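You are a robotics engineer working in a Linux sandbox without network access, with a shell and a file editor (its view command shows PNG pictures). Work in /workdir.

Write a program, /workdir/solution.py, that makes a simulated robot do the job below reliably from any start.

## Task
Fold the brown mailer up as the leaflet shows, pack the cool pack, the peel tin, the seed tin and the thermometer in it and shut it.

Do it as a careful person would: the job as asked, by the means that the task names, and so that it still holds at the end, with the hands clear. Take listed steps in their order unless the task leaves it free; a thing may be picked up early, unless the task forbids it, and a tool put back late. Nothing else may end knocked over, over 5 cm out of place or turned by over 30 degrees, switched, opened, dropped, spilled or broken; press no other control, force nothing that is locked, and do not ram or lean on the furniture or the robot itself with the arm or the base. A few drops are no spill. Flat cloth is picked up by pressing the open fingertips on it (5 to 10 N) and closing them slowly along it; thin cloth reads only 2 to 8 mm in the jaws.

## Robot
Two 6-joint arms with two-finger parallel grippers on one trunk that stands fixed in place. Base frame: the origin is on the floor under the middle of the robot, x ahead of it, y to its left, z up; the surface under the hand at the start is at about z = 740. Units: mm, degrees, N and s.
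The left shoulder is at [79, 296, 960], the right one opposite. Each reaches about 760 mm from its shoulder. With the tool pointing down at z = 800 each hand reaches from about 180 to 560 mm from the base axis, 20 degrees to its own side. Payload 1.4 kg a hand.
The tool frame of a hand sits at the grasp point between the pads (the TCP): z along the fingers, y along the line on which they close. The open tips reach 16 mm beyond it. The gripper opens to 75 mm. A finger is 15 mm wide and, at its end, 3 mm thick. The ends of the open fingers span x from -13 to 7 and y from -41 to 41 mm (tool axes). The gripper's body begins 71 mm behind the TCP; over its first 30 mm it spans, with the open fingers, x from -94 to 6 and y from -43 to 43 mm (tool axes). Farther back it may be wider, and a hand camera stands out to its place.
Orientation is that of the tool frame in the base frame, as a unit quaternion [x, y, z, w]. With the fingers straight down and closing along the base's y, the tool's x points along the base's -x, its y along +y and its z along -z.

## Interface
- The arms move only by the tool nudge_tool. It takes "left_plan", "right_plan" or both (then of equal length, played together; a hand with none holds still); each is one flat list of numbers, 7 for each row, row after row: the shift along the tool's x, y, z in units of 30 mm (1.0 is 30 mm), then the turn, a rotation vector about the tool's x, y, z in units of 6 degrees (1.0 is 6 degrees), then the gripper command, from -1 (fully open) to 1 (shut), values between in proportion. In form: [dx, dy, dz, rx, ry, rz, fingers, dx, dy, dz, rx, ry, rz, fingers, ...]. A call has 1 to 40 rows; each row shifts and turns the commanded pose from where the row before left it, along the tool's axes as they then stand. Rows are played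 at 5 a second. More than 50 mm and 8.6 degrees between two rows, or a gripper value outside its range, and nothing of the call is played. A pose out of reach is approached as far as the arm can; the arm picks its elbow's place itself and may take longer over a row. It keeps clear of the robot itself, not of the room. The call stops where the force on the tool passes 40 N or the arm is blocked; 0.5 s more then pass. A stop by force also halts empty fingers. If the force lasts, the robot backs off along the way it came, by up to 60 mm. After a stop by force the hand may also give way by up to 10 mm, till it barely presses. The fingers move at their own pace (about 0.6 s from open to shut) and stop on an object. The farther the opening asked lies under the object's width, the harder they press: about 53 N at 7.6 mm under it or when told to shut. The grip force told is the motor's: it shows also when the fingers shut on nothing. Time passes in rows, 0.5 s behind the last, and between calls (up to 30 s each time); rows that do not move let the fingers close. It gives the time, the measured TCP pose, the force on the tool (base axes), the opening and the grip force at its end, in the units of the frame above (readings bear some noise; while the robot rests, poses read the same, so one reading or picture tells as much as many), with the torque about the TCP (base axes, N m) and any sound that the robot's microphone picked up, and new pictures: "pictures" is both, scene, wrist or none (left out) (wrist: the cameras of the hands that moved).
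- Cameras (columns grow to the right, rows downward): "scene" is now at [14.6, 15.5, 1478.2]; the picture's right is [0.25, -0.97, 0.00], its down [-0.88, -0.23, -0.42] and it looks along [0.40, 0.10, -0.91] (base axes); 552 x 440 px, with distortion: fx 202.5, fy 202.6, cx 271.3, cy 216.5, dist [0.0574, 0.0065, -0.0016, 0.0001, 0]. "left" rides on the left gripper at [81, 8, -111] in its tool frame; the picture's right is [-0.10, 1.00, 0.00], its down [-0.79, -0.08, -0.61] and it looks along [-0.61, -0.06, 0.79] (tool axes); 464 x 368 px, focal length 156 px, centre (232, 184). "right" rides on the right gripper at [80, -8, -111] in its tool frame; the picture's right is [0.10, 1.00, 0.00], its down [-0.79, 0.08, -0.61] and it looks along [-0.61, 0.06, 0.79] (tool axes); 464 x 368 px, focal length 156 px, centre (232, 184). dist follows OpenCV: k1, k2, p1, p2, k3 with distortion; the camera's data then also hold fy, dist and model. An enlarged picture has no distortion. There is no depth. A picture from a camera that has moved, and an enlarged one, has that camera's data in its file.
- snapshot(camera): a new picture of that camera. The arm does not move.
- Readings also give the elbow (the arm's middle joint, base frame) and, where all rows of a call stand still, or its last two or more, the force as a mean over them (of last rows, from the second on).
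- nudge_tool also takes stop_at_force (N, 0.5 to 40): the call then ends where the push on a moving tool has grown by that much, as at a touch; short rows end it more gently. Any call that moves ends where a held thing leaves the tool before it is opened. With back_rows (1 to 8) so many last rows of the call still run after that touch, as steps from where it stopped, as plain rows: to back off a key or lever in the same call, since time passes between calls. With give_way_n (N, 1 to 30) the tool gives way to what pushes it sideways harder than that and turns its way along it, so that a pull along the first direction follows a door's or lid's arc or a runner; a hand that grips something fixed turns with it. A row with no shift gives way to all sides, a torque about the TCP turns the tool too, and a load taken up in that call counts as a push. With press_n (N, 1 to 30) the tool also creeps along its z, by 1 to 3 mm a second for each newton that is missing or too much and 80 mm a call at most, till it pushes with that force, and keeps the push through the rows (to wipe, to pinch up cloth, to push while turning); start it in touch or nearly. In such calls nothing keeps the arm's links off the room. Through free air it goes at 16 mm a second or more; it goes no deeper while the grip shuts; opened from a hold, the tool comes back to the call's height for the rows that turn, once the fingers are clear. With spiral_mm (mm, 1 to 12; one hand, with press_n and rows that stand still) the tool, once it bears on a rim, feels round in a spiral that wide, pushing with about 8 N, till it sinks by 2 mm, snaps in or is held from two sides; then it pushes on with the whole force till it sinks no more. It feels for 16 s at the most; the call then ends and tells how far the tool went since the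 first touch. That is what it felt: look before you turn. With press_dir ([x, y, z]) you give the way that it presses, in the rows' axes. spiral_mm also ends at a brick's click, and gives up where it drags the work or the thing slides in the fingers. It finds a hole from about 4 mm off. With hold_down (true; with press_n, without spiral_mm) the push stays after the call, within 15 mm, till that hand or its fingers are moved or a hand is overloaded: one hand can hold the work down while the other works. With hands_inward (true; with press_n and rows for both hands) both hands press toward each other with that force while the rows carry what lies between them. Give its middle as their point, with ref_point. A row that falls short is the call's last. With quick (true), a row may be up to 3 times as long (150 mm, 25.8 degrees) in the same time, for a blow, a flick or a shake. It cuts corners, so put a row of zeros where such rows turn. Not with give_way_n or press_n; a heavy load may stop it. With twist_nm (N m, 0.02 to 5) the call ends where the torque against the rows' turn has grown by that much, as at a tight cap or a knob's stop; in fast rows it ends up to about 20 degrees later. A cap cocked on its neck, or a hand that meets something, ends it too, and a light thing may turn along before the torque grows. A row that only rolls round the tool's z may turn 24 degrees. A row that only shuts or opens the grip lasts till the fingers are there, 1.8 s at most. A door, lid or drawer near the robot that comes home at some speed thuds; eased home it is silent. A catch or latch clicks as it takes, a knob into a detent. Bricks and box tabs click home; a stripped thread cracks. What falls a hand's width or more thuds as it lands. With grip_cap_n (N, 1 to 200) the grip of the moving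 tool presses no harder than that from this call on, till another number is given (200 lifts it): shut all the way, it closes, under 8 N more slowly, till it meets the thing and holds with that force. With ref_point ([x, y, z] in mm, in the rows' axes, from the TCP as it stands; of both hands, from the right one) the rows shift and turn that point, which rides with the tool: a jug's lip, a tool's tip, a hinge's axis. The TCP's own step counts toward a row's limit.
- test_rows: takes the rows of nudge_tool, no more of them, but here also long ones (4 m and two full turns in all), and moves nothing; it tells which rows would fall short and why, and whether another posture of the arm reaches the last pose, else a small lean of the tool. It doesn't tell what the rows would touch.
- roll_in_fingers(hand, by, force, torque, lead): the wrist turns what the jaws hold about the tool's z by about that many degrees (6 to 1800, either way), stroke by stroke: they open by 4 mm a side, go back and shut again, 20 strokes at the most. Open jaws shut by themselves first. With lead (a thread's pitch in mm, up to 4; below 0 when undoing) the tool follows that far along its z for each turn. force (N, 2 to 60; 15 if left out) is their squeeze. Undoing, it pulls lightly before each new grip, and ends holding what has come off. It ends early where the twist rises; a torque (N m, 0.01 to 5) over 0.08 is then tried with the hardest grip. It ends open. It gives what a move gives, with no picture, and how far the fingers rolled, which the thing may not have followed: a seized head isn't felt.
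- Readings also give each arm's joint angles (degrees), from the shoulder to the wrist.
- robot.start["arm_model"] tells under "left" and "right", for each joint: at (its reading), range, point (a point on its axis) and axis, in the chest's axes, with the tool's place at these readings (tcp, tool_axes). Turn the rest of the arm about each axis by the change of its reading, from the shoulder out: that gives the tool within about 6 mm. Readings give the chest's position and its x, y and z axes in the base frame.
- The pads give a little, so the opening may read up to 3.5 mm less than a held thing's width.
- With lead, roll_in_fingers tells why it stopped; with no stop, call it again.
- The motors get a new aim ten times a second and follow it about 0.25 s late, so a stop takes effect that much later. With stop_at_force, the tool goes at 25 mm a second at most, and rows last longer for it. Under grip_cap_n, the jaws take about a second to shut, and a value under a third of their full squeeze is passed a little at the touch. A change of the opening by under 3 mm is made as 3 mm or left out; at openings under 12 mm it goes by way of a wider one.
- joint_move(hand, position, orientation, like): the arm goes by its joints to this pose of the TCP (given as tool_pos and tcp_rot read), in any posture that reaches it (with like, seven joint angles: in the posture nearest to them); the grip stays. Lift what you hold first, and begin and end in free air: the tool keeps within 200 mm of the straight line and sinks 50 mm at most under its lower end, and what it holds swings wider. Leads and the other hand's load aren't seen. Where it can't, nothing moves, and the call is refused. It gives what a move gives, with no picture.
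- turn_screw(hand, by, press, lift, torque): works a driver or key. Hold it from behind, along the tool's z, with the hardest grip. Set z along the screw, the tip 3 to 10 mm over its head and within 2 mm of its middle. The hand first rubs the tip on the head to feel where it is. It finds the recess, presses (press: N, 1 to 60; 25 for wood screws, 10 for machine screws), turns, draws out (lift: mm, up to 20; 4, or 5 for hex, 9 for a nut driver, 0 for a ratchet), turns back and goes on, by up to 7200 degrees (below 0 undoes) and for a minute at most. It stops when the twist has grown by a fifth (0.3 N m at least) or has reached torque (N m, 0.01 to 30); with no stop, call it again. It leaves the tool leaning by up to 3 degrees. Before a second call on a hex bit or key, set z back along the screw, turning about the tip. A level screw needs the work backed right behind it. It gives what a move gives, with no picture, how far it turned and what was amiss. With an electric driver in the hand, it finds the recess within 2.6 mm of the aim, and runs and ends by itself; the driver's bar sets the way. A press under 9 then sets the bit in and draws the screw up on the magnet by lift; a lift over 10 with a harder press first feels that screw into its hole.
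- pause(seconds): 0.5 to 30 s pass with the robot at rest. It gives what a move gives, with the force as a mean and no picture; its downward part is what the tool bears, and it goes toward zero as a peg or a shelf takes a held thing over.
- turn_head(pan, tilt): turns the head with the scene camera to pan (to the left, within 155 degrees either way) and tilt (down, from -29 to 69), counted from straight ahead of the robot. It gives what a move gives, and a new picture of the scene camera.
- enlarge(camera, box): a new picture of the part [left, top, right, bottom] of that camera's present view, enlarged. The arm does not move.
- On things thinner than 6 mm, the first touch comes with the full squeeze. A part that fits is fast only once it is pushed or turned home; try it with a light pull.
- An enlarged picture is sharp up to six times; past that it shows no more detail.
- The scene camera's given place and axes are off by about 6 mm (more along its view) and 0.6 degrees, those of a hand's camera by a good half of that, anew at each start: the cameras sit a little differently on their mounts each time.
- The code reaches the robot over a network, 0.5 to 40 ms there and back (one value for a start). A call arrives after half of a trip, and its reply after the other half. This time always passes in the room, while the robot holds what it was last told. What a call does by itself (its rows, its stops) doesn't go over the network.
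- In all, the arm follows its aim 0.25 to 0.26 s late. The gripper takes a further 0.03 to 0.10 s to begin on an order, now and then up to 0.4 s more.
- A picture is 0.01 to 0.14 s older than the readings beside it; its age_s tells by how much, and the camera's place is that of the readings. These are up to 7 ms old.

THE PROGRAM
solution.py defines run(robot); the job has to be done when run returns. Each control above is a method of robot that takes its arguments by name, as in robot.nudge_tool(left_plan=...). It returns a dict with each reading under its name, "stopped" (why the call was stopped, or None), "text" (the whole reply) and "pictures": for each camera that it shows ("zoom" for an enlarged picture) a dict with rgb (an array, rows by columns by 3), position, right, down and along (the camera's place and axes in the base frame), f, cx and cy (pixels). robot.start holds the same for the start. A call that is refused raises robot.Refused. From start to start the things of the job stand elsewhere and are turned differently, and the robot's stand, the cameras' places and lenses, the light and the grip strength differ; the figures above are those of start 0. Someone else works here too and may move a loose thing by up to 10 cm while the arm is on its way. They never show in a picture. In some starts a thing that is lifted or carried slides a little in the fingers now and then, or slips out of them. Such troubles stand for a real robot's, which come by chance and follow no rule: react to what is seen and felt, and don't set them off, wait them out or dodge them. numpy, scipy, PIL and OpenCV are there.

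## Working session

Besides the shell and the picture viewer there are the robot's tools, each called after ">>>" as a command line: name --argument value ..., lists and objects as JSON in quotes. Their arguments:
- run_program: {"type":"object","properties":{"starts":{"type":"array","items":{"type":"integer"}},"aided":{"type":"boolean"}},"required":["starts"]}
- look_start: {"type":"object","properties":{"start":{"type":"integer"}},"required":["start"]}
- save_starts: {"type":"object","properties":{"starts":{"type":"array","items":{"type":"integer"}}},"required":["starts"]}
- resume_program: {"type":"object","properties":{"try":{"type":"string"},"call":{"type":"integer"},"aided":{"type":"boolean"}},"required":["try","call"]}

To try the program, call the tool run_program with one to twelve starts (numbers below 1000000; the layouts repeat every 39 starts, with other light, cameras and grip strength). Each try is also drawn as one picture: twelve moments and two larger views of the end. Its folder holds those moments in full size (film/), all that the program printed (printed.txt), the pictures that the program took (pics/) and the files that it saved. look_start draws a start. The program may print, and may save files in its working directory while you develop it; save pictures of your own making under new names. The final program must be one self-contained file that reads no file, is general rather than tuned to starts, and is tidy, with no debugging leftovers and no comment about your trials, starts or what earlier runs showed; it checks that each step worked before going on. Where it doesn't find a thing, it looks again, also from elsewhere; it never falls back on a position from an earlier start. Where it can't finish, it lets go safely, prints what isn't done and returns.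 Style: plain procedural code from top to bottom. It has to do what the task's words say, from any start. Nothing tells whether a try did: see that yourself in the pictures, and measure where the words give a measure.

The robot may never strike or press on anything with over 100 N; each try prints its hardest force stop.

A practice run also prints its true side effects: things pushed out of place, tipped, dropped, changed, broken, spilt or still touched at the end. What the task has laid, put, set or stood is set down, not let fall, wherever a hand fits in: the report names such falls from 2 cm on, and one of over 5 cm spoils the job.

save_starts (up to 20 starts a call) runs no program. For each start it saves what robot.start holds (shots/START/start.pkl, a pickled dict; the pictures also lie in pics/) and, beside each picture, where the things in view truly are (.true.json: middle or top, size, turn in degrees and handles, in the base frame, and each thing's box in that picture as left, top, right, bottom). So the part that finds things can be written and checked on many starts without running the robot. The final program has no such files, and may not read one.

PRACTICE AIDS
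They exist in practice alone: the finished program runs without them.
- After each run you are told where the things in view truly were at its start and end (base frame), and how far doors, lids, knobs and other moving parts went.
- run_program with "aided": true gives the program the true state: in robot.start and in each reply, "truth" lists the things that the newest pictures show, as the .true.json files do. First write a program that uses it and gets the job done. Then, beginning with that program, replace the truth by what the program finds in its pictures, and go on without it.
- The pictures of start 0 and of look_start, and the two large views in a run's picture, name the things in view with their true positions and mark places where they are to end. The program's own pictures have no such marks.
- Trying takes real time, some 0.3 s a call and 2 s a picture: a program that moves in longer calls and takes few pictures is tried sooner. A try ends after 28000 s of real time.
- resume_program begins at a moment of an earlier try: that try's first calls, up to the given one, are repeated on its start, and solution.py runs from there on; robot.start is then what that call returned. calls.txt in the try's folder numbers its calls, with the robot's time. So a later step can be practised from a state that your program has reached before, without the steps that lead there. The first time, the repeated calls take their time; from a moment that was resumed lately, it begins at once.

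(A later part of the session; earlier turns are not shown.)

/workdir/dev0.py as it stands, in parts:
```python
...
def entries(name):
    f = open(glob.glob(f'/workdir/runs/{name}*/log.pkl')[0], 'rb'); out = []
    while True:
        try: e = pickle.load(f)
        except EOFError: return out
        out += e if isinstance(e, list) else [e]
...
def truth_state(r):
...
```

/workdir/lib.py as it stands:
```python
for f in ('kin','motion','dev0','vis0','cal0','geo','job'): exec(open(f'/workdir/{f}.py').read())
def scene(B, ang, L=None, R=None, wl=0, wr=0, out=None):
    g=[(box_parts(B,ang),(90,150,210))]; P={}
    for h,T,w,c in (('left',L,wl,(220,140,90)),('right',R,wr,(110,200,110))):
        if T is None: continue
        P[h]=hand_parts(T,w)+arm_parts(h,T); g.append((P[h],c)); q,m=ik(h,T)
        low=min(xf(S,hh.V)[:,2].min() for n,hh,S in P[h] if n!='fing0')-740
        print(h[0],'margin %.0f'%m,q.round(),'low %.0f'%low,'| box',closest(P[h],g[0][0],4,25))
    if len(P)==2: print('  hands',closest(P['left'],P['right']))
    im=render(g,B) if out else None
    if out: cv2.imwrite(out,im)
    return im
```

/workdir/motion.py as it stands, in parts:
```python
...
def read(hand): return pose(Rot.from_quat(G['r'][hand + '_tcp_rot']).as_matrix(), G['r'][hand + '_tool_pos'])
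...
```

>>> resume_program --try "064_start24" --call 386 --aided true

```text
start 24: the program ran to its end; ended at 671 s after 26 calls; force stops 0; side effects: none; picture: runs/068_start24/film.png
truly, at the start (base frame, mm): brown mailer middle [415.0, -8.0, 741.0], turned -72.0 degrees; cool pack middle [483.0, 480.0, 749.0], turned -146.0 degrees; brown mailer inside top [419.0, -6.0, 743.0], turned -72.0 degrees; peel tin middle [507.0, 230.0, 749.0], turned -20.0 degrees; seed tin middle [605.0, -152.0, 749.0], turned -138.0 degrees; thermometer middle [508.0, -346.0, 748.0], turned -20.0 degrees; brown mailer right front ear middle [372.0, -143.0, 741.0], turned to -0.0 degrees (shut 90.0, open 0.0); brown mailer left inner wall middle [357.0, 170.0, 741.0], turned to 0.0 degrees (shut 90.0, open 0.0); brown mailer right inner wall middle [474.0, -185.0, 741.0], turned to 0.0 degrees (shut 90.0, open 0.0); brown mailer right wall top middle [464.0, -155.0, 741.0], turned to 0.0 degrees (shut 90.0, open 0.0); brown mailer left wall top middle [367.0, 139.0, 741.0], turned to 0.0 degrees (shut 90.0, open 0.0); brown mailer right outer wall middle [454.0, -124.0, 741.0], turned to -0.0 degrees (shut 90.0, open 0.0)
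truly, at the end (base frame, mm): brown mailer middle [427.0, 24.0, 741.0], turned -88.0 degrees; cool pack middle [434.0, -22.0, 752.0], turned -177.0 degrees; thermometer middle [425.0, 21.0, 751.0], turned 2.0 degrees; brown mailer left wall top middle [423.0, 115.0, 800.0], turned to 78.8 degrees (shut 90.0, open 0.0); brown mailer left outer wall middle [423.0, 118.0, 771.0], turned to 89.6 degrees (shut 90.0, open 0.0); brown mailer left lid wing middle [423.0, 104.0, 785.0], turned to 95.2 degrees (shut 90.0, open 0.0); brown mailer left inner wall middle [424.0, 111.0, 772.0], turned to 100.4 degrees (shut 90.0, open 0.0); brown mailer right wall top middle [430.0, -66.0, 800.0], turned to 80.0 degrees (shut 90.0, open 0.0); brown mailer right outer wall middle [430.0, -69.0, 771.0], turned to 89.6 degrees (shut 90.0, open 0.0); brown mailer right lid wing middle [429.0, -57.0, 785.0], turned to 91.3 degrees (shut 90.0, open 0.0); brown mailer right inner wall middle [430.0, -62.0, 772.0], turned to 99.2 degrees (shut 90.0, open 0.0); brown mailer tuck flap middle [374.0, 23.0, 787.0], turned to 94.9 degrees (shut 90.0, open 0.0); brown mailer front wall middle [370.0, 22.0, 770.0], turned to 89.4 degrees (shut 90.0, open 0.0); brown mailer lid middle [429.0, 25.0, 806.0], turned to 83.4 degrees (shut 90.0, open 0.0); brown mailer back wall middle [483.0, 27.0, 771.0], turned to 89.5 degrees (shut 90.0, open 0.0)
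truly, parts that move: brown mailer right front ear turns from 90 (shut) to 0 (open) degrees: -0 at the start, -0 to -0 on the way, -0 at the end; brown mailer left inner wall turns from 90 (shut) to 0 (open) degrees: 0 at the start, 0 to 100.4 on the way, 100.4 at the end; brown mailer right inner wall turns from 90 (shut) to 0 (open) degrees: 0 at the start, 0 to 99.2 on the way, 99.2 at the end; brown mailer right wall top turns from 90 (shut) to 0 (open) degrees: 0 at the start, 0 to 80.2 on the way, 80 at the end; brown mailer left wall top turns from 90 (shut) to 0 (open) degrees: 0 at the start, 0 to 79 on the way, 78.8 at the end; brown mailer right outer wall turns from 90 (shut) to 0 (open) degrees: -0 at the start, -0 to 89.6 on the way, 89.6 at the end; brown mailer left lid wing turns from 90 (shut) to 0 (open) degrees: 95.3 at the start, 95.2 to 95.3 on the way, 95.2 at the end; brown mailer left outer wall turns from 90 (shut) to 0 (open) degrees: 89.6 at the start, 89.6 to 89.6 on the way, 89.6 at the end
387  box (410.0, 20.0, 741.0, -86.0, 0) front:90 innerL:100 innerR:99 lid:4 outerL:90 outerR:90 topL:79 topR:80 tuck:49 wingL:95 wingR:91
390 on box (410.0, 20.0, 741.0, -86.0, 0) back:91 innerL:100 innerR:99 lid:4 outerR:90 topL:79 topR:80 tuck:51 wingL:95 wingR:91
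391 (12, 90, 4, 0, 14) r [  1.3  -5.4 159.9] miss [-1.3  4.6  0.7] ff [ 0.   0.8 -3.9] F [ 1.2 -2.   5. ] w 52.3
392 1.0 box (410.0, 20.0, 741.0, -86.0, 0) back:91 front:90 innerL:100 innerR:99 lid:15 topL:79 topR:80 tuck:86 wingL:95 wingR:91
393 (14, 118, 7, 0, 6) r [  1.8  -0.9 142.3] miss [-1.8  4.   0.9] ff [-0.   1.7 -6.8] F [ 3.  -9.6  4. ] w 42.9
394 1.2 box (410.0, 20.0, 741.0, -86.0, 0) back:90 front:90 innerL:100 innerR:99 lid:17 topL:79 topR:80 tuck:113 wingL:95 wingR:91
STOPPED 395 stopped in row 1 (right hand): the held thing left the tool; the commanded pose is now the
396 (16, 122, 5, 0, -1) r [  0.8  -0.4 138. ] miss [-0.8  2.2  1.6] ff [-0.   1.4 -4.8] F [-1.9  6.3  3.8] w 33.0
397 3.0 box (410.0, 20.0, 741.0, -86.0, 0) back:91 front:90 innerL:100 innerR:99 lid:18 topL:79 topR:80 tuck:125 wingL:95 wingR:91
398 (50, 122, 1, 0, -1) r [  0.5 -36.2  95.6] miss [-0.5  2.5 -0.3] ff [ 0.   0.8 -0.6] F [-2.6  3.6  0.8] w 33.8
399 2.5 box (411.0, 20.0, 741.0, -86.0, 0) back:91 front:90 innerR:99 lid:51 outerR:90 topL:79 topR:80 tuck:123 wingL:95 wingR:91
400 (69, 122, 1, 0, -1) r [  0.9 -41.2  62.6] miss [-0.9  0.6  1.4] ff [-0.   0.9 -0.4] F [ 0.3 -0.7  3.7] w 33.8
401 3.2 box (415.0, 21.0, 741.0, -87.0, 0) back:91 front:90 innerR:99 lid:71 outerR:90 topL:79 topR:80 tuck:120 wingL:95 wingR:91
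402 let r [-3.3 -1.1 88.9] miss [  3.3 -10.   -6.2] ff [-0.  -0.6 -1.9] F [ 1.6 -2.6  3.7] w 65.8
403  box (427.0, 24.0, 741.0, -88.0, 0) fearL:90 front:89 innerR:99 lid:69 outerR:90 topL:79 topR:80 tuck:103 wingL:95 wingR:91
404 down r [ -0.2 -10.3  62.3] miss [ 0.2 -4.8 -1.6] ff [ -0.  -0. -14.] F [ 7.4 -5.  25.6] w 65.5
405  box (427.0, 24.0, 741.0, -88.0, 0) front:89 innerL:100 innerR:99 lid:85 outerR:90 topL:79 topR:80 tuck:93 wingL:95 wingR:91
408 shut box (427.0, 24.0, 741.0, -88.0, 0) front:89 innerL:100 innerR:99 lid:83 outerR:90 topL:79 topR:80 tuck:95 wingL:95 wingR:91
412  box (427.0, 24.0, 741.0, -88.0, 0) front:89 innerL:100 innerR:99 lid:83 outerL:90 outerR:90 topL:79 topR:80 tuck:95 wingL:95 wingR:91
```

```bash
cd /workdir
ls shots/0 shots/0/pics; python3 -c "
import json;d=json.load(open('shots/0/pics/000_scene.true.json'));print(type(d));print([ (t['name']) for t in (d if isinstance(d,list) else d['things'])][:30]);print((d if isinstance(d,list) else d['things'])[:3])"; grep -n "def calibrate" -A45 old/dev1.py | head -90
```

```text
shots/0:
pics
start.pkl

shots/0/pics:
000_left.json
000_left.png
000_left.true.json
000_right.json
000_right.png
000_right.true.json
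000_scene.json
000_scene.png
000_scene.true.json
<class 'dict'>
['brown mailer', 'cool pack', 'brown mailer inside', 'peel tin', 'seed tin', 'thermometer', 'brown mailer lid', 'brown mailer front wall', 'brown mailer tuck flap', 'brown mailer left front ear', 'brown mailer right lid wing', 'brown mailer left lid wing', 'brown mailer back wall', 'brown mailer left outer wall', 'brown mailer left wall top', 'brown mailer right front ear']
[{'name': 'brown mailer', 'centre': [357.0, 28.0, 741.0], 'size': [186.0, 113.0, 3.0], 'yaw': 11.0, 'tilt': 0, 'foot_top_z': [740.0, 743.0], 'box': [275, 197, 306, 242]}, {'name': 'cool pack', 'centre': [332.0, 492.0, 749.0], 'size': [84.0, 50.0, 18.0], 'yaw': -48.0, 'tilt': 0, 'foot_top_z': [740.0, 758.0], 'box': [166, 188, 189, 206]}, {'name': 'brown mailer inside', 'top': [356.0, 32.0, 743.0], 'size': [142.0, 86.0], 'yaw': 11.0}]
32:def calibrate(blank):
33-    views = []; tips = []; B = flat(*blank)
34-    for h in SIDE:
35-        s = SIDE[h]; home = G['cmd'][h].copy(); zs = []
36-        for i, (dx, dy, hz, yaw, lean, tw) in enumerate([(0, 90, 850, -10, 10, -40), (20, 0, 820, -70, 25, -70), (-30, 30, 820, 30, 20, -20), (0, 70, 830, -110, 25, -100), (30, -10, 850, -30, 35, -50)]):
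37-            T = tool([blank[0] + dx, blank[1] + s * dy, hz], s * yaw, lean, s * tw)
38-            r = go(**{h: T}, mm=45, deg=8, pictures='wrist', settle=1, grip=-1)
39-            p = r['pictures'][h]
40-            C, good, res, cov = fit_flat(p, np.linalg.inv(B) @ where(h) @ mount(h))
41-            print('view', h, good.sum(), res[good].std().round(2))
42-            views.append((h, ik(h, read(h))[0], C, view_weight(cov)))
43-            if i in (1, 2, 3):
44-                z = call('enlarge', camera=h, box=[168, 113, 296, 214.5])['pictures']['zoom']; zs.append(z['rgb'])
45-        z['rgb'] = np.max(zs, 0)
46-        px = [find_tip(z, g) for g in project(z, MOUNT[h], TIPS)[0]]
47-        print(px); tips.append((h, z, np.array(px)))
48-        move(**{h: home}, mm=45, deg=8)
49-    b, s = solve_cal(views, tips, blank)
50-    pickle.dump((views, tips, blank), open('cal.pkl', 'wb'))
51-    print('blank', b, 'cost', s.cost); print(repr(ERR['left'].round(3).tolist()), repr(ERR['right'].round(3).tolist()))
52-    return b
53-
54-def axes(z, x=None, y=None):
55-    z = np.array(z, float); z /= np.linalg.norm(z)
56-    if x is None: x = np.cross(y, z)
57-    x = np.array(x, float); x -= z * (x @ z); x /= np.linalg.norm(x)
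58-    return np.array([x, np.cross(z, x), z]).T
59-def at(R, p, point=(0, 0, 16)):
60-    """pose in the box frame -> base frame; tool point `point` is at p"""
61-    return G['B'] @ pose(R, np.array(p, float) - R @ np.array(point, float))
62-def sn(a): return np.sin(np.radians(a))
63-def cs(a): return np.cos(np.radians(a))
64-STIFF = np.array([200, 330, 250, 27, 30, 10.]) * np.pi / 180
65-def pushing(hand, T, F, point=(0, 0, 16)):
66-    """aim that makes the tool at pose T exert force F (box axes) at the tool point"""
67-    q = ik(hand, T)[0]; _, P, A = fk(hand, q, True); c = (T @ [*point, 1])[:3]
68-    tau = (np.cross((c - P) / 1e3, G['B'][:3, :3] @ np.array(F, float)) * A).sum(1)
69-    return fk(hand, q + tau / STIFF)
70-def pt(hand, point=(0, 0, 16)):
71-    return (np.linalg.inv(G['B']) @ where(hand) @ [*point, 1])[:3]
72-def pp(tag, hand, point=(0, 0, 16)):
73-    print(len(LOG) - 1, tag, hand[0], pt(hand, point), 'F', G['B'][:3, :3].T @ G['r'][hand + '_contact_force'], 'w', G['r'][hand + '_grip_width'])
74-def retruth():
75-    t = truth_blank(); G['B'] = flat(*(t + G['dB']))
76-def hzoom(hand, point=(0, 37.5, 16), w=40, tag=''):
77-    q = project({'f': 156.5, 'cx': 232, 'cy': 184}, mount(hand), np.array(point, float))[0]
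```

```bash
cd /workdir; cat > top.py <<'E'
import pickle,numpy as np,cv2,json,sys
def load(n): return pickle.load(open(f'/workdir/shots/{n}/start.pkl','rb'))
def truth(n):
    out={}
    for c in ('scene','left','right'):
        try: d=json.load(open(f'/workdir/shots/{n}/pics/000_{c}.true.json'))
        except Exception: continue
        for t in (d if isinstance(d,list) else d['things']): out[t['name']]=t
    return out
def topdown(p,z=740,x=(0,1000),y=(-800,800),s=4):
    X,Y=np.meshgrid(np.arange(x[1],x[0],-s),np.arange(y[1],y[0],-s),indexing='ij')
    d=np.stack([X,Y,X*0+z],-1)-np.array(p['position'],float)
    R=np.array([p['right'],p['down'],p['along']]); c=d@R.T
    u,v=c[...,0]/c[...,2],c[...,1]/c[...,2]
    k=p.get('dist',[0]*5); r=u*u+v*v; g=1+k[0]*r+k[1]*r*r
    u,v=u*g+2*k[2]*u*v+k[3]*(r+2*u*u),v*g+k[2]*(r+2*v*v)+2*k[3]*u*v
    return cv2.remap(p['rgb'],(u*p['f']+p['cx']-.5).astype('f4'),(v*p.get('fy',p['f'])+p['cy']-.5).astype('f4'),cv2.INTER_LINEAR)
if __name__=='__main__':
    ims=[]
    for n in map(int,sys.argv[1:]):
        im=topdown(load(n)['pictures']['scene'])[...,::-1].copy(); cv2.putText(im,str(n),(3,14),0,.5,(0,255,255)); ims.append(im)
    while len(ims)%4: ims.append(ims[0]*0)
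    cv2.imwrite('tmp/m.png',np.vstack([np.hstack(ims[i:i+4]) for i in range(0,len(ims),4)]))
E
python3 top.py $(seq 0 19); python3 -c "
from top import *
print({k:(v if k!='rgb' else 0) for k,v in load(3)['pictures']['scene'].items()})"
```

```text
{'position': array([  20.2,   12.7, 1482.4]), 'right': array([ 0.189, -0.982,  0.   ]), 'down': array([-0.8651, -0.1665, -0.4732]), 'along': array([ 0.4647,  0.0894, -0.8809]), 'f': 201.7, 'cx': 271.3, 'cy': 216.5, 'fy': 201.8, 'dist': array([ 0.0574,  0.0065, -0.0016,  0.0001,  0.    ]), 'model': 'radial', 'age_s': 0.032, 'rgb': 0}
```

View /workdir/tmp/m.png

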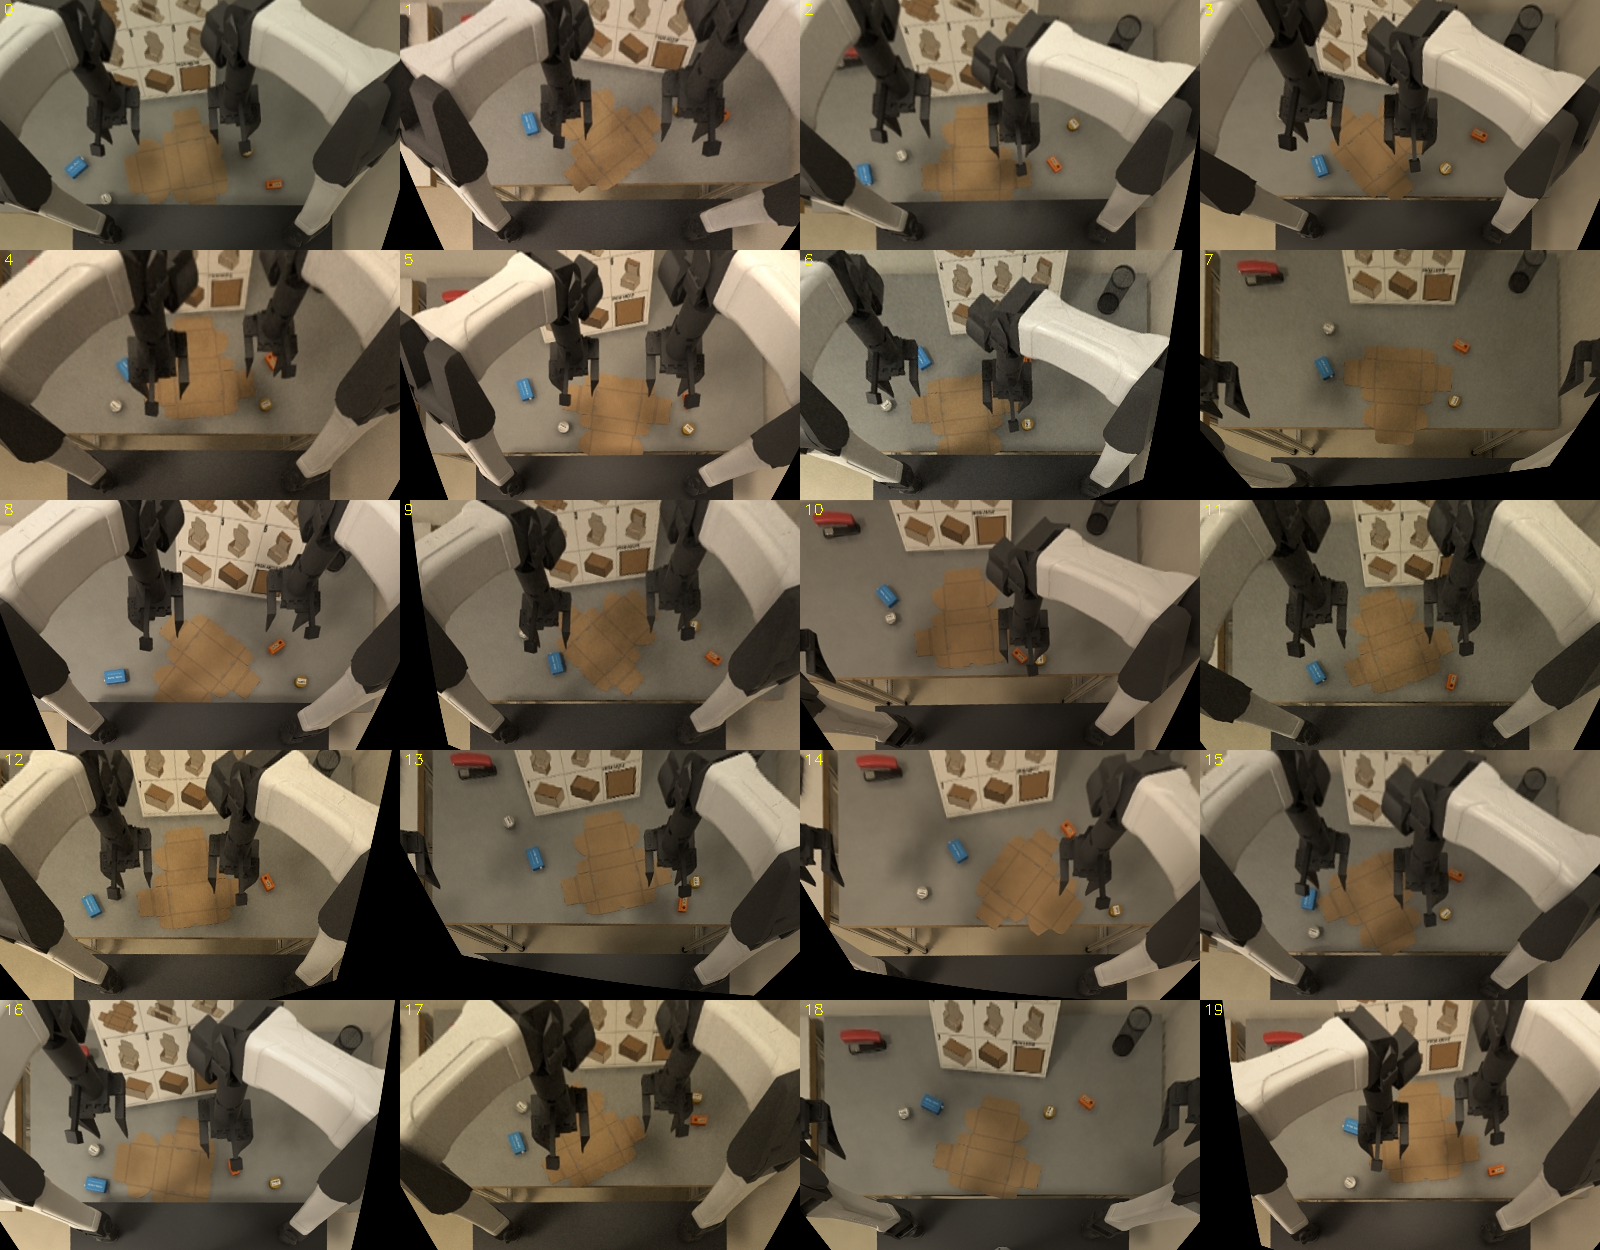

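```bash
cd /workdir; python3 top.py $(seq 20 38); python3 - <<'E'
from top import *
for n in range(39):
    s=load(n); t=truth(n)
    f=lambda k:('%4d %4d %4d'%(*t[k]['centre'][:2],t[k]['yaw'])) if k in t else '   -    -    -'
    print('%2d'%n,'|',f('brown mailer'),'|',f('cool pack'),'|',f('peel tin')[:9],'|',f('seed tin')[:9],'|',f('thermometer'),'|',np.round(s['left_tool_pos']).astype(int),np.round(s['right_tool_pos']).astype(int))
print(load(7)['left_joint angles'],load(7)['left_tcp_rot'], [k for k in s])
E
```

```text
 0 |  357   28   11 |  332  492  -48 |  208  375 |  401 -174 |  270 -282   95 | [322 230 952] [327 -73 953]
 1 |  390  -48  -52 |  490  278   16 |  502  183 |  532 -306 |  502 -469  -46 | [324  82 952] [ 275 -190 1025]
 2 |  289  105  -89 |  296  544 -171 |  369  396 |  478 -274 |  326 -201 -145 | [316 241 987] [272 -23 952]
 3 |  369  131 -139 |  322  329   21 |  518  477 |  311 -168 |  443 -298 -117 | [ 273  196 1027] [273 -18 979]
 4 |  431    1  -85 |  492  276 -145 |  355  319 |  363 -256 |  531 -282   32 | [ 259   88 1011] [ 358 -167  952]
 5 |  394  -56   81 |  452  309 -163 |  300  157 |  288 -334 |  402 -337 -171 | [326  73 953] [ 293 -161 1005]
 6 |  391  145   96 |  575  318   32 |  382  452 |  307 -107 |  576 -106  179 | [321 282 953] [274 -17 953]
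 7 |  514    7   87 |  534  297 -153 |  692  280 |  407 -214 |  629 -244 -121 | [254 469 982] [ 336 -515  954]
 8 |  372  -44   53 |  285  324   97 |  517  221 |  269 -396 |  405 -303  -54 | [320 102 978] [ 353 -233  953]
 9 |  407    2 -135 |  350  171   14 |  471  295 |  491 -374 |  368 -455 -128 | [312 120 953] [ 346 -194  975]
10 |  456  132  -85 |  624  457   40 |  532  439 |  359 -145 |  375  -67   44 | [200 518 982] [271 -46 952]
11 |  382    4  -70 |  315  329 -150 |  612  290 |  579 -187 |  280 -202  164 | [ 285  178 1019] [ 313 -121  995]
12 |  412   41  -83 |  376  435   27 |  421  339 |  645 -131 |  468 -254   27 | [343 200 952] [328 -70 952]
13 |  472  -59  -77 |  552  259 -160 |  692  362 |  466 -368 |  380 -319  174 | [342 506 952] [ 352 -179  952]
14 |  485  -81  143 |  591  151   30 |  426  287 |  353 -461 |  672 -282   36 | [357 478 950] [ 324 -226  953]
15 |  456  115  116 |  410  356  -10 |  275  334 |  351 -181 |  508 -223 -115 | [343 200 953] [270 -48 993]
16 |  311   61   -8 |  257  406   79 |  391  410 |  265 -301 |  327 -138 -161 | [317 238 986] [268 -58 977]
17 |  403   22  -63 |  422  327 -160 |  566  306 |  600 -388 |  510 -399   86 | [ 260   82 1020] [ 354 -175  953]
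18 |  321   62 -103 |  561  279 -116 |  525  392 |  528 -186 |  569 -335 -129 | [ 243  482 1001] [ 276 -438 1016]
19 |  387  -90  -86 |  481  183   70 |  263  197 |  561 -302 |  310 -372  103 | [273  31 952] [ 335 -210  951]
20 |  356    3   16 |  250  310  170 |  576  310 |  506 -219 |  245 -253  177 | [308 130 953] [ 314 -114  953]
21 |  389   -7   41 |  386  360 -120 |  610  251 |  529 -241 |  424 -229 -109 | [300 154 978] [ 357 -169  953]
22 |  491  126 -117 |  465  388  -63 |  591  403 |  416 -138 |  488 -252 -174 | [272 579 952] [322 -91 952]
23 |  303  -31 -142 |  293  180 -122 |  359  291 |  426 -335 |  231 -273   95 | [314 114 953] [ 295 -158  987]
24 |  415   -8  -72 |  483  480 -146 |  507  230 |  605 -152 |  508 -346  -20 | [ 249  470 1010] [ 267 -447  992]
25 |  487  157 -152 |  490  368 -148 |  598  354 |  360 -350 |  488 -176   -2 | [ 226  496 1026] [320 -99 953]
26 |  354  -91  -46 |  291  179   57 |  429  261 |  343 -442 |  440 -349 -170 | [274  20 987] [ 286 -172  991]
27 |  307  -89  -35 |  240  256  -97 |  356  267 |  256 -311 |  210 -443  -19 | [272  39 988] [ 350 -272  978]
28 |  454  211 -134 |  378  405 -114 |  513  496 |  366  -46 |  474  -64  -52 | [209 621 953] [ 310 -364  952]
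29 |  418  -80  139 |  527  220   33 |  355  240 |  326 -395 |  524 -315  -76 | [317 106 953] [ 337 -207  953]
30 |  423  -20  -35 |  512  323   55 |  358  248 |  307 -290 |  388 -308   -6 | [309 131 992] [ 301 -145 1022]
31 |  426  -22   -2 |  598  411   89 |  435  367 |  339 -241 |  527 -224   45 | [ 249  478 1015] [326 -75 953]
32 |  450  -18  -80 |  328  384 -143 |  466  330 |  547 -311 |  367 -301  116 | [317 108 983] [ 264 -459  972]
33 |  364    3  -61 |  349  340  132 |  480  272 |  432 -391 |  279 -261 -115 | [299 154 993] [ 317 -109  952]
34 |  318  -15 -111 |  283  240  -22 |  424  304 |  316 -283 |  381 -286  -93 | [363 159 953] [ 361 -161  953]
35 |  347  -10 -124 |  319  382  167 |  420  293 |  322 -259 |  452 -304 -173 | [300 148 988] [ 258  -89 1021]
36 |  339   85  132 |  418  430  -39 |  375  343 |  435 -315 |  432 -232  -71 | [309 246 952] [272 -35 994]
37 |  490 -124  -17 |  518  209   56 |  362  112 |  371 -349 |  384 -435 -104 | [295 405 951] [ 311 -247  952]
38 |  507  -41   55 |  339  364  -30 |  334  250 |  286 -258 |  398 -351   62 | [265  75 976] [ 251 -109 1018]
[-35.2, 4.6, 0.0, 99.5, 76.1, 90.5, -34.7] [-0.004, 1.0, 0.003, -0.003] ['stopped', 'text', 'time', 'left_tool_pos', 'left_tcp_rot', 'left_contact_force', 'left_ft_torque', 'left_grip_width', 'left_finger_force', 'left_joint angles', 'left_elbow', 'right_tool_pos', 'right_tcp_rot', 'right_contact_force', 'right_ft_torque', 'right_grip_width', 'right_finger_force', 'right_joint angles', 'right_elbow', 'chest position', 'chest axes', 'head pan, tilt', 'pictures', 'arm_model']
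```

View /workdir/tmp/m.png

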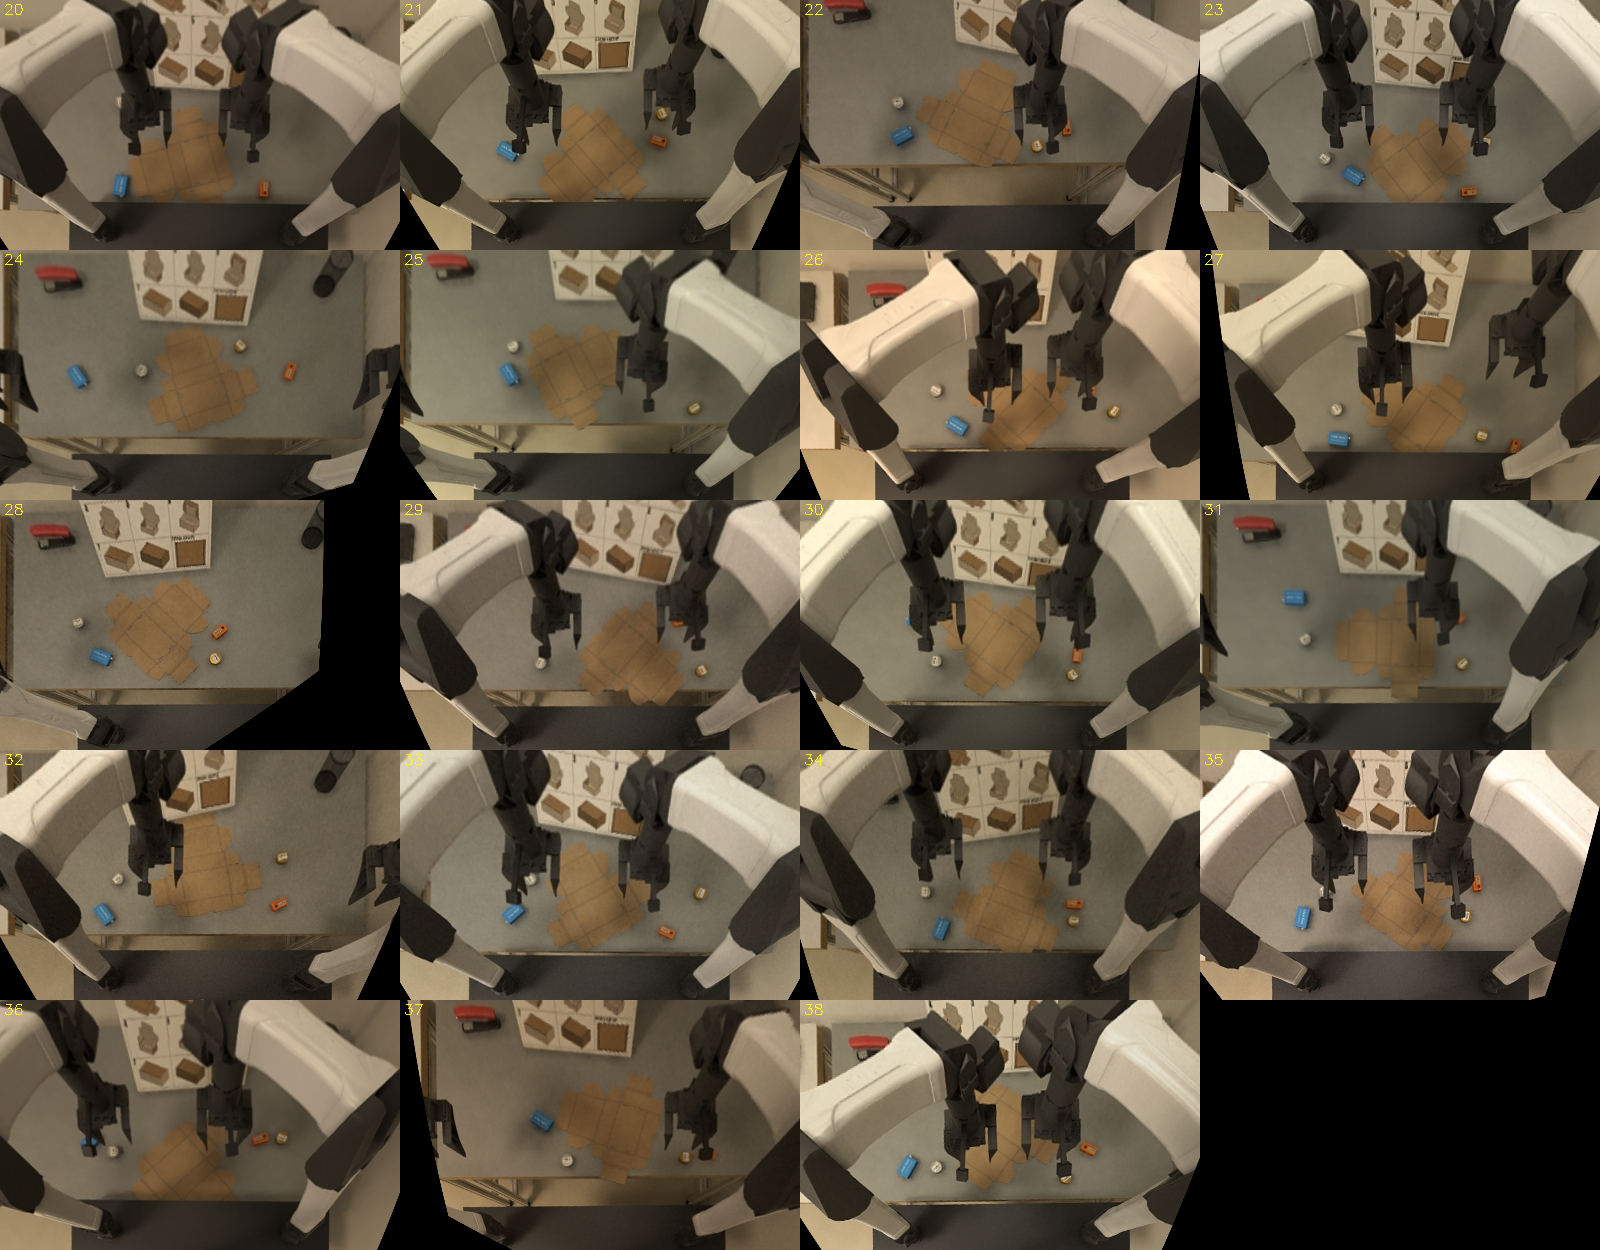

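```bash
cd /workdir; cat > ds.py <<'E'
exec(open('/workdir/lib.py').read())
import os
def dataset(runs):
    out=[]
    for r in runs:
        try: E=entries(r)
        except Exception: continue
        d=glob.glob(f'/workdir/runs/{r}*')[0]
        for e in E:
            if e['kind']=='enlarge' and e['args']['camera']=='scene' and 'truth' in e and os.path.exists(f"{d}/L{e['n']:03d}_zoom.png"):
                B,ang=truth_state(e); out.append(dict(run=r,n=e['n'],file=f"{d}/L{e['n']:03d}_zoom.png",p=e['pics']['zoom'],B=B,ang=ang,e=e))
    return out
if __name__=='__main__':
    D=dataset(['%03d'%i for i in range(30,69)])
    for r in sorted({d['run'] for d in D}): print(r,[d['n'] for d in D if d['run']==r][::max(1,len([d for d in D if d['run']==r])//6)],end='; ')
    print(D[0]['p'])
E
python3 ds.py
```

```text
Traceback (most recent call last):
  File "/workdir/ds.py", line 14, in <module>
    D=dataset(['%03d'%i for i in range(30,69)])
  File "/workdir/ds.py", line 10, in dataset
    if e['kind']=='enlarge' and e['args']['camera']=='scene' and 'truth' in e and os.path.exists(f"{d}/L{e['n']:03d}_zoom.png"):
       ~^^^^^^^^
KeyError: 'kind'
```

```bash
cd /workdir; sed -i "s/if e\['kind'\]=='enlarge' and e\['args'\]/if e.get('kind')=='enlarge' and 'args' in e and e['args']/" ds.py; python3 ds.py; python3 - <<'E'
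exec(open('/workdir/ds.py').read().split("if __name__")[0])
D=dataset(['%03d'%i for i in range(30,69)])
print(len(D))
import subprocess
pick=[D[int(i)] for i in np.linspace(5,len(D)-120,8)]
for d in pick: print(d['run'],d['n'],d['B'],{k:round(v) for k,v in d['ang'].items() if abs(v)>2})
ims=[cv2.imread(d['file']) for d in pick]
cv2.imwrite('tmp/m.png',cv2.resize(np.vstack([np.hstack(ims[:4]),np.hstack(ims[4:])]),None,fx=.75,fy=.75,interpolation=cv2.INTER_AREA))
E
```

```text
030 [29, 35, 41, 47]; 031 [51, 63, 76, 80, 90, 105, 117]; 032 [63, 77, 91, 104, 118, 133, 151]; 033 [66, 79, 83, 90, 101, 110]; 034 [64, 85, 106, 126, 147, 165]; 035 [66, 78, 82, 90, 103, 114]; 036 [79, 83, 87, 91, 96, 106, 116, 124]; 037 [79, 83, 87, 92, 97, 109, 118, 126]; 038 [79, 83, 87, 93, 98, 110, 120, 128]; 039 [79, 83, 87, 91, 96, 106, 117, 125]; 040 [120, 124, 129, 134, 138, 144, 150, 156]; 041 [62, 77, 90, 99, 109, 122, 134, 140]; 043 [58, 71, 85, 99, 110, 117, 134, 140, 143]; 044 [86, 101, 112, 119, 129, 140, 145, 150]; 045 [86, 118, 143, 163, 191, 218]; 046 [119, 140, 160, 173, 208, 224]; 047 [209, 218, 223, 228, 232, 236, 241]; 048 [99, 101, 103, 106, 108, 110, 112, 114, 121, 124, 128]; 049 [129, 150, 170, 183, 213, 229, 239]; 050 [240, 242, 244, 246, 249, 252]; 051 [242, 244, 246, 248, 250, 252, 254]; 052 [255, 272, 286, 331, 345, 356, 366]; 053 [262, 265, 267, 269, 271, 273, 275, 277, 280, 283, 287]; 054 [262, 265, 267, 269, 271, 273, 275, 277, 279, 282, 286]; 055 [262, 267, 271, 275, 279, 284]; 056 [262, 267, 271, 275, 279, 283, 290]; 057 [262, 267, 271, 275, 279, 284]; 058 [262, 269, 275, 281, 292, 336, 346, 352]; 059 [330, 336, 341, 349, 355, 360, 368]; 060 [330, 336, 342, 346, 356, 361, 366, 374]; 061 [375, 378, 380, 382, 384, 386, 388, 390, 392, 395, 397]; 062 [353, 362, 369, 380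, 387, 393, 400]; 063 [353, 362, 369, 378, 388, 394, 400, 410]; 064 [353, 359, 365, 369, 376, 383]; 065 [387, 392, 396, 400, 404, 410]; 066 [387, 390, 392, 394, 396, 398, 400, 402, 404, 408, 412]; 067 [387, 390, 392, 394, 396, 398, 400, 402, 404, 407, 409]; 068 [387, 390, 392, 394, 397, 399, 401, 403, 405, 408, 412]; {'position': array([  23.5,    0.1, 1484.4]), 'right': array([ 0., -1.,  0.]), 'down': array([-0.9, -0. , -0.5]), 'along': array([ 0.5,  0. , -0.9]), 'f': 902.1, 'cx': 272.9, 'cy': 234.0, 'age_s': 0.048}
602
031 57 (336.0, -56.0, 742.0, -3.0, 0) {}
034 180 (323.0, -68.0, 742.0, 2.0, 0) {'tuck': 4}
039 106 (345.0, -61.0, 741.0, 1.0, 0) {'front': 50, 'back': 51}
044 150 (374.0, 15.0, 741.0, -90.0, 0) {'front': 78, 'back': 67, 'fearR': 82, 'fearL': -13, 'bearL': -6}
047 216 (392.0, 11.0, 741.0, -90.0, 0) {'bearR': 86, 'front': 76, 'fearL': 87, 'bearL': 83, 'back': 92, 'fearR': 83, 'innerR': 18}
051 250 (393.0, 14.0, 741.0, -88.0, 0) {'outerR': 90, 'innerR': 99, 'fearR': 90, 'topR': 81, 'front': 88, 'fearL': 86, 'bearL': 82, 'back': 88}
055 284 (396.0, 24.0, 741.0, -89.0, 0) {'innerR': 99, 'front': 88, 'outerR': 90, 'innerL': 35, 'topR': 80, 'back': 88, 'topL': 57, 'fearL': 86, 'outerL': 50, 'bearL': 85}
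060 346 (403.0, 23.0, 742.0, -88.0, 1) {'wingR': 157, 'tuck': 20, 'topR': 80, 'lid': 20, 'innerR': 99, 'outerR': 90, 'fearR': 90, 'back': 90, 'topL': 79}
```

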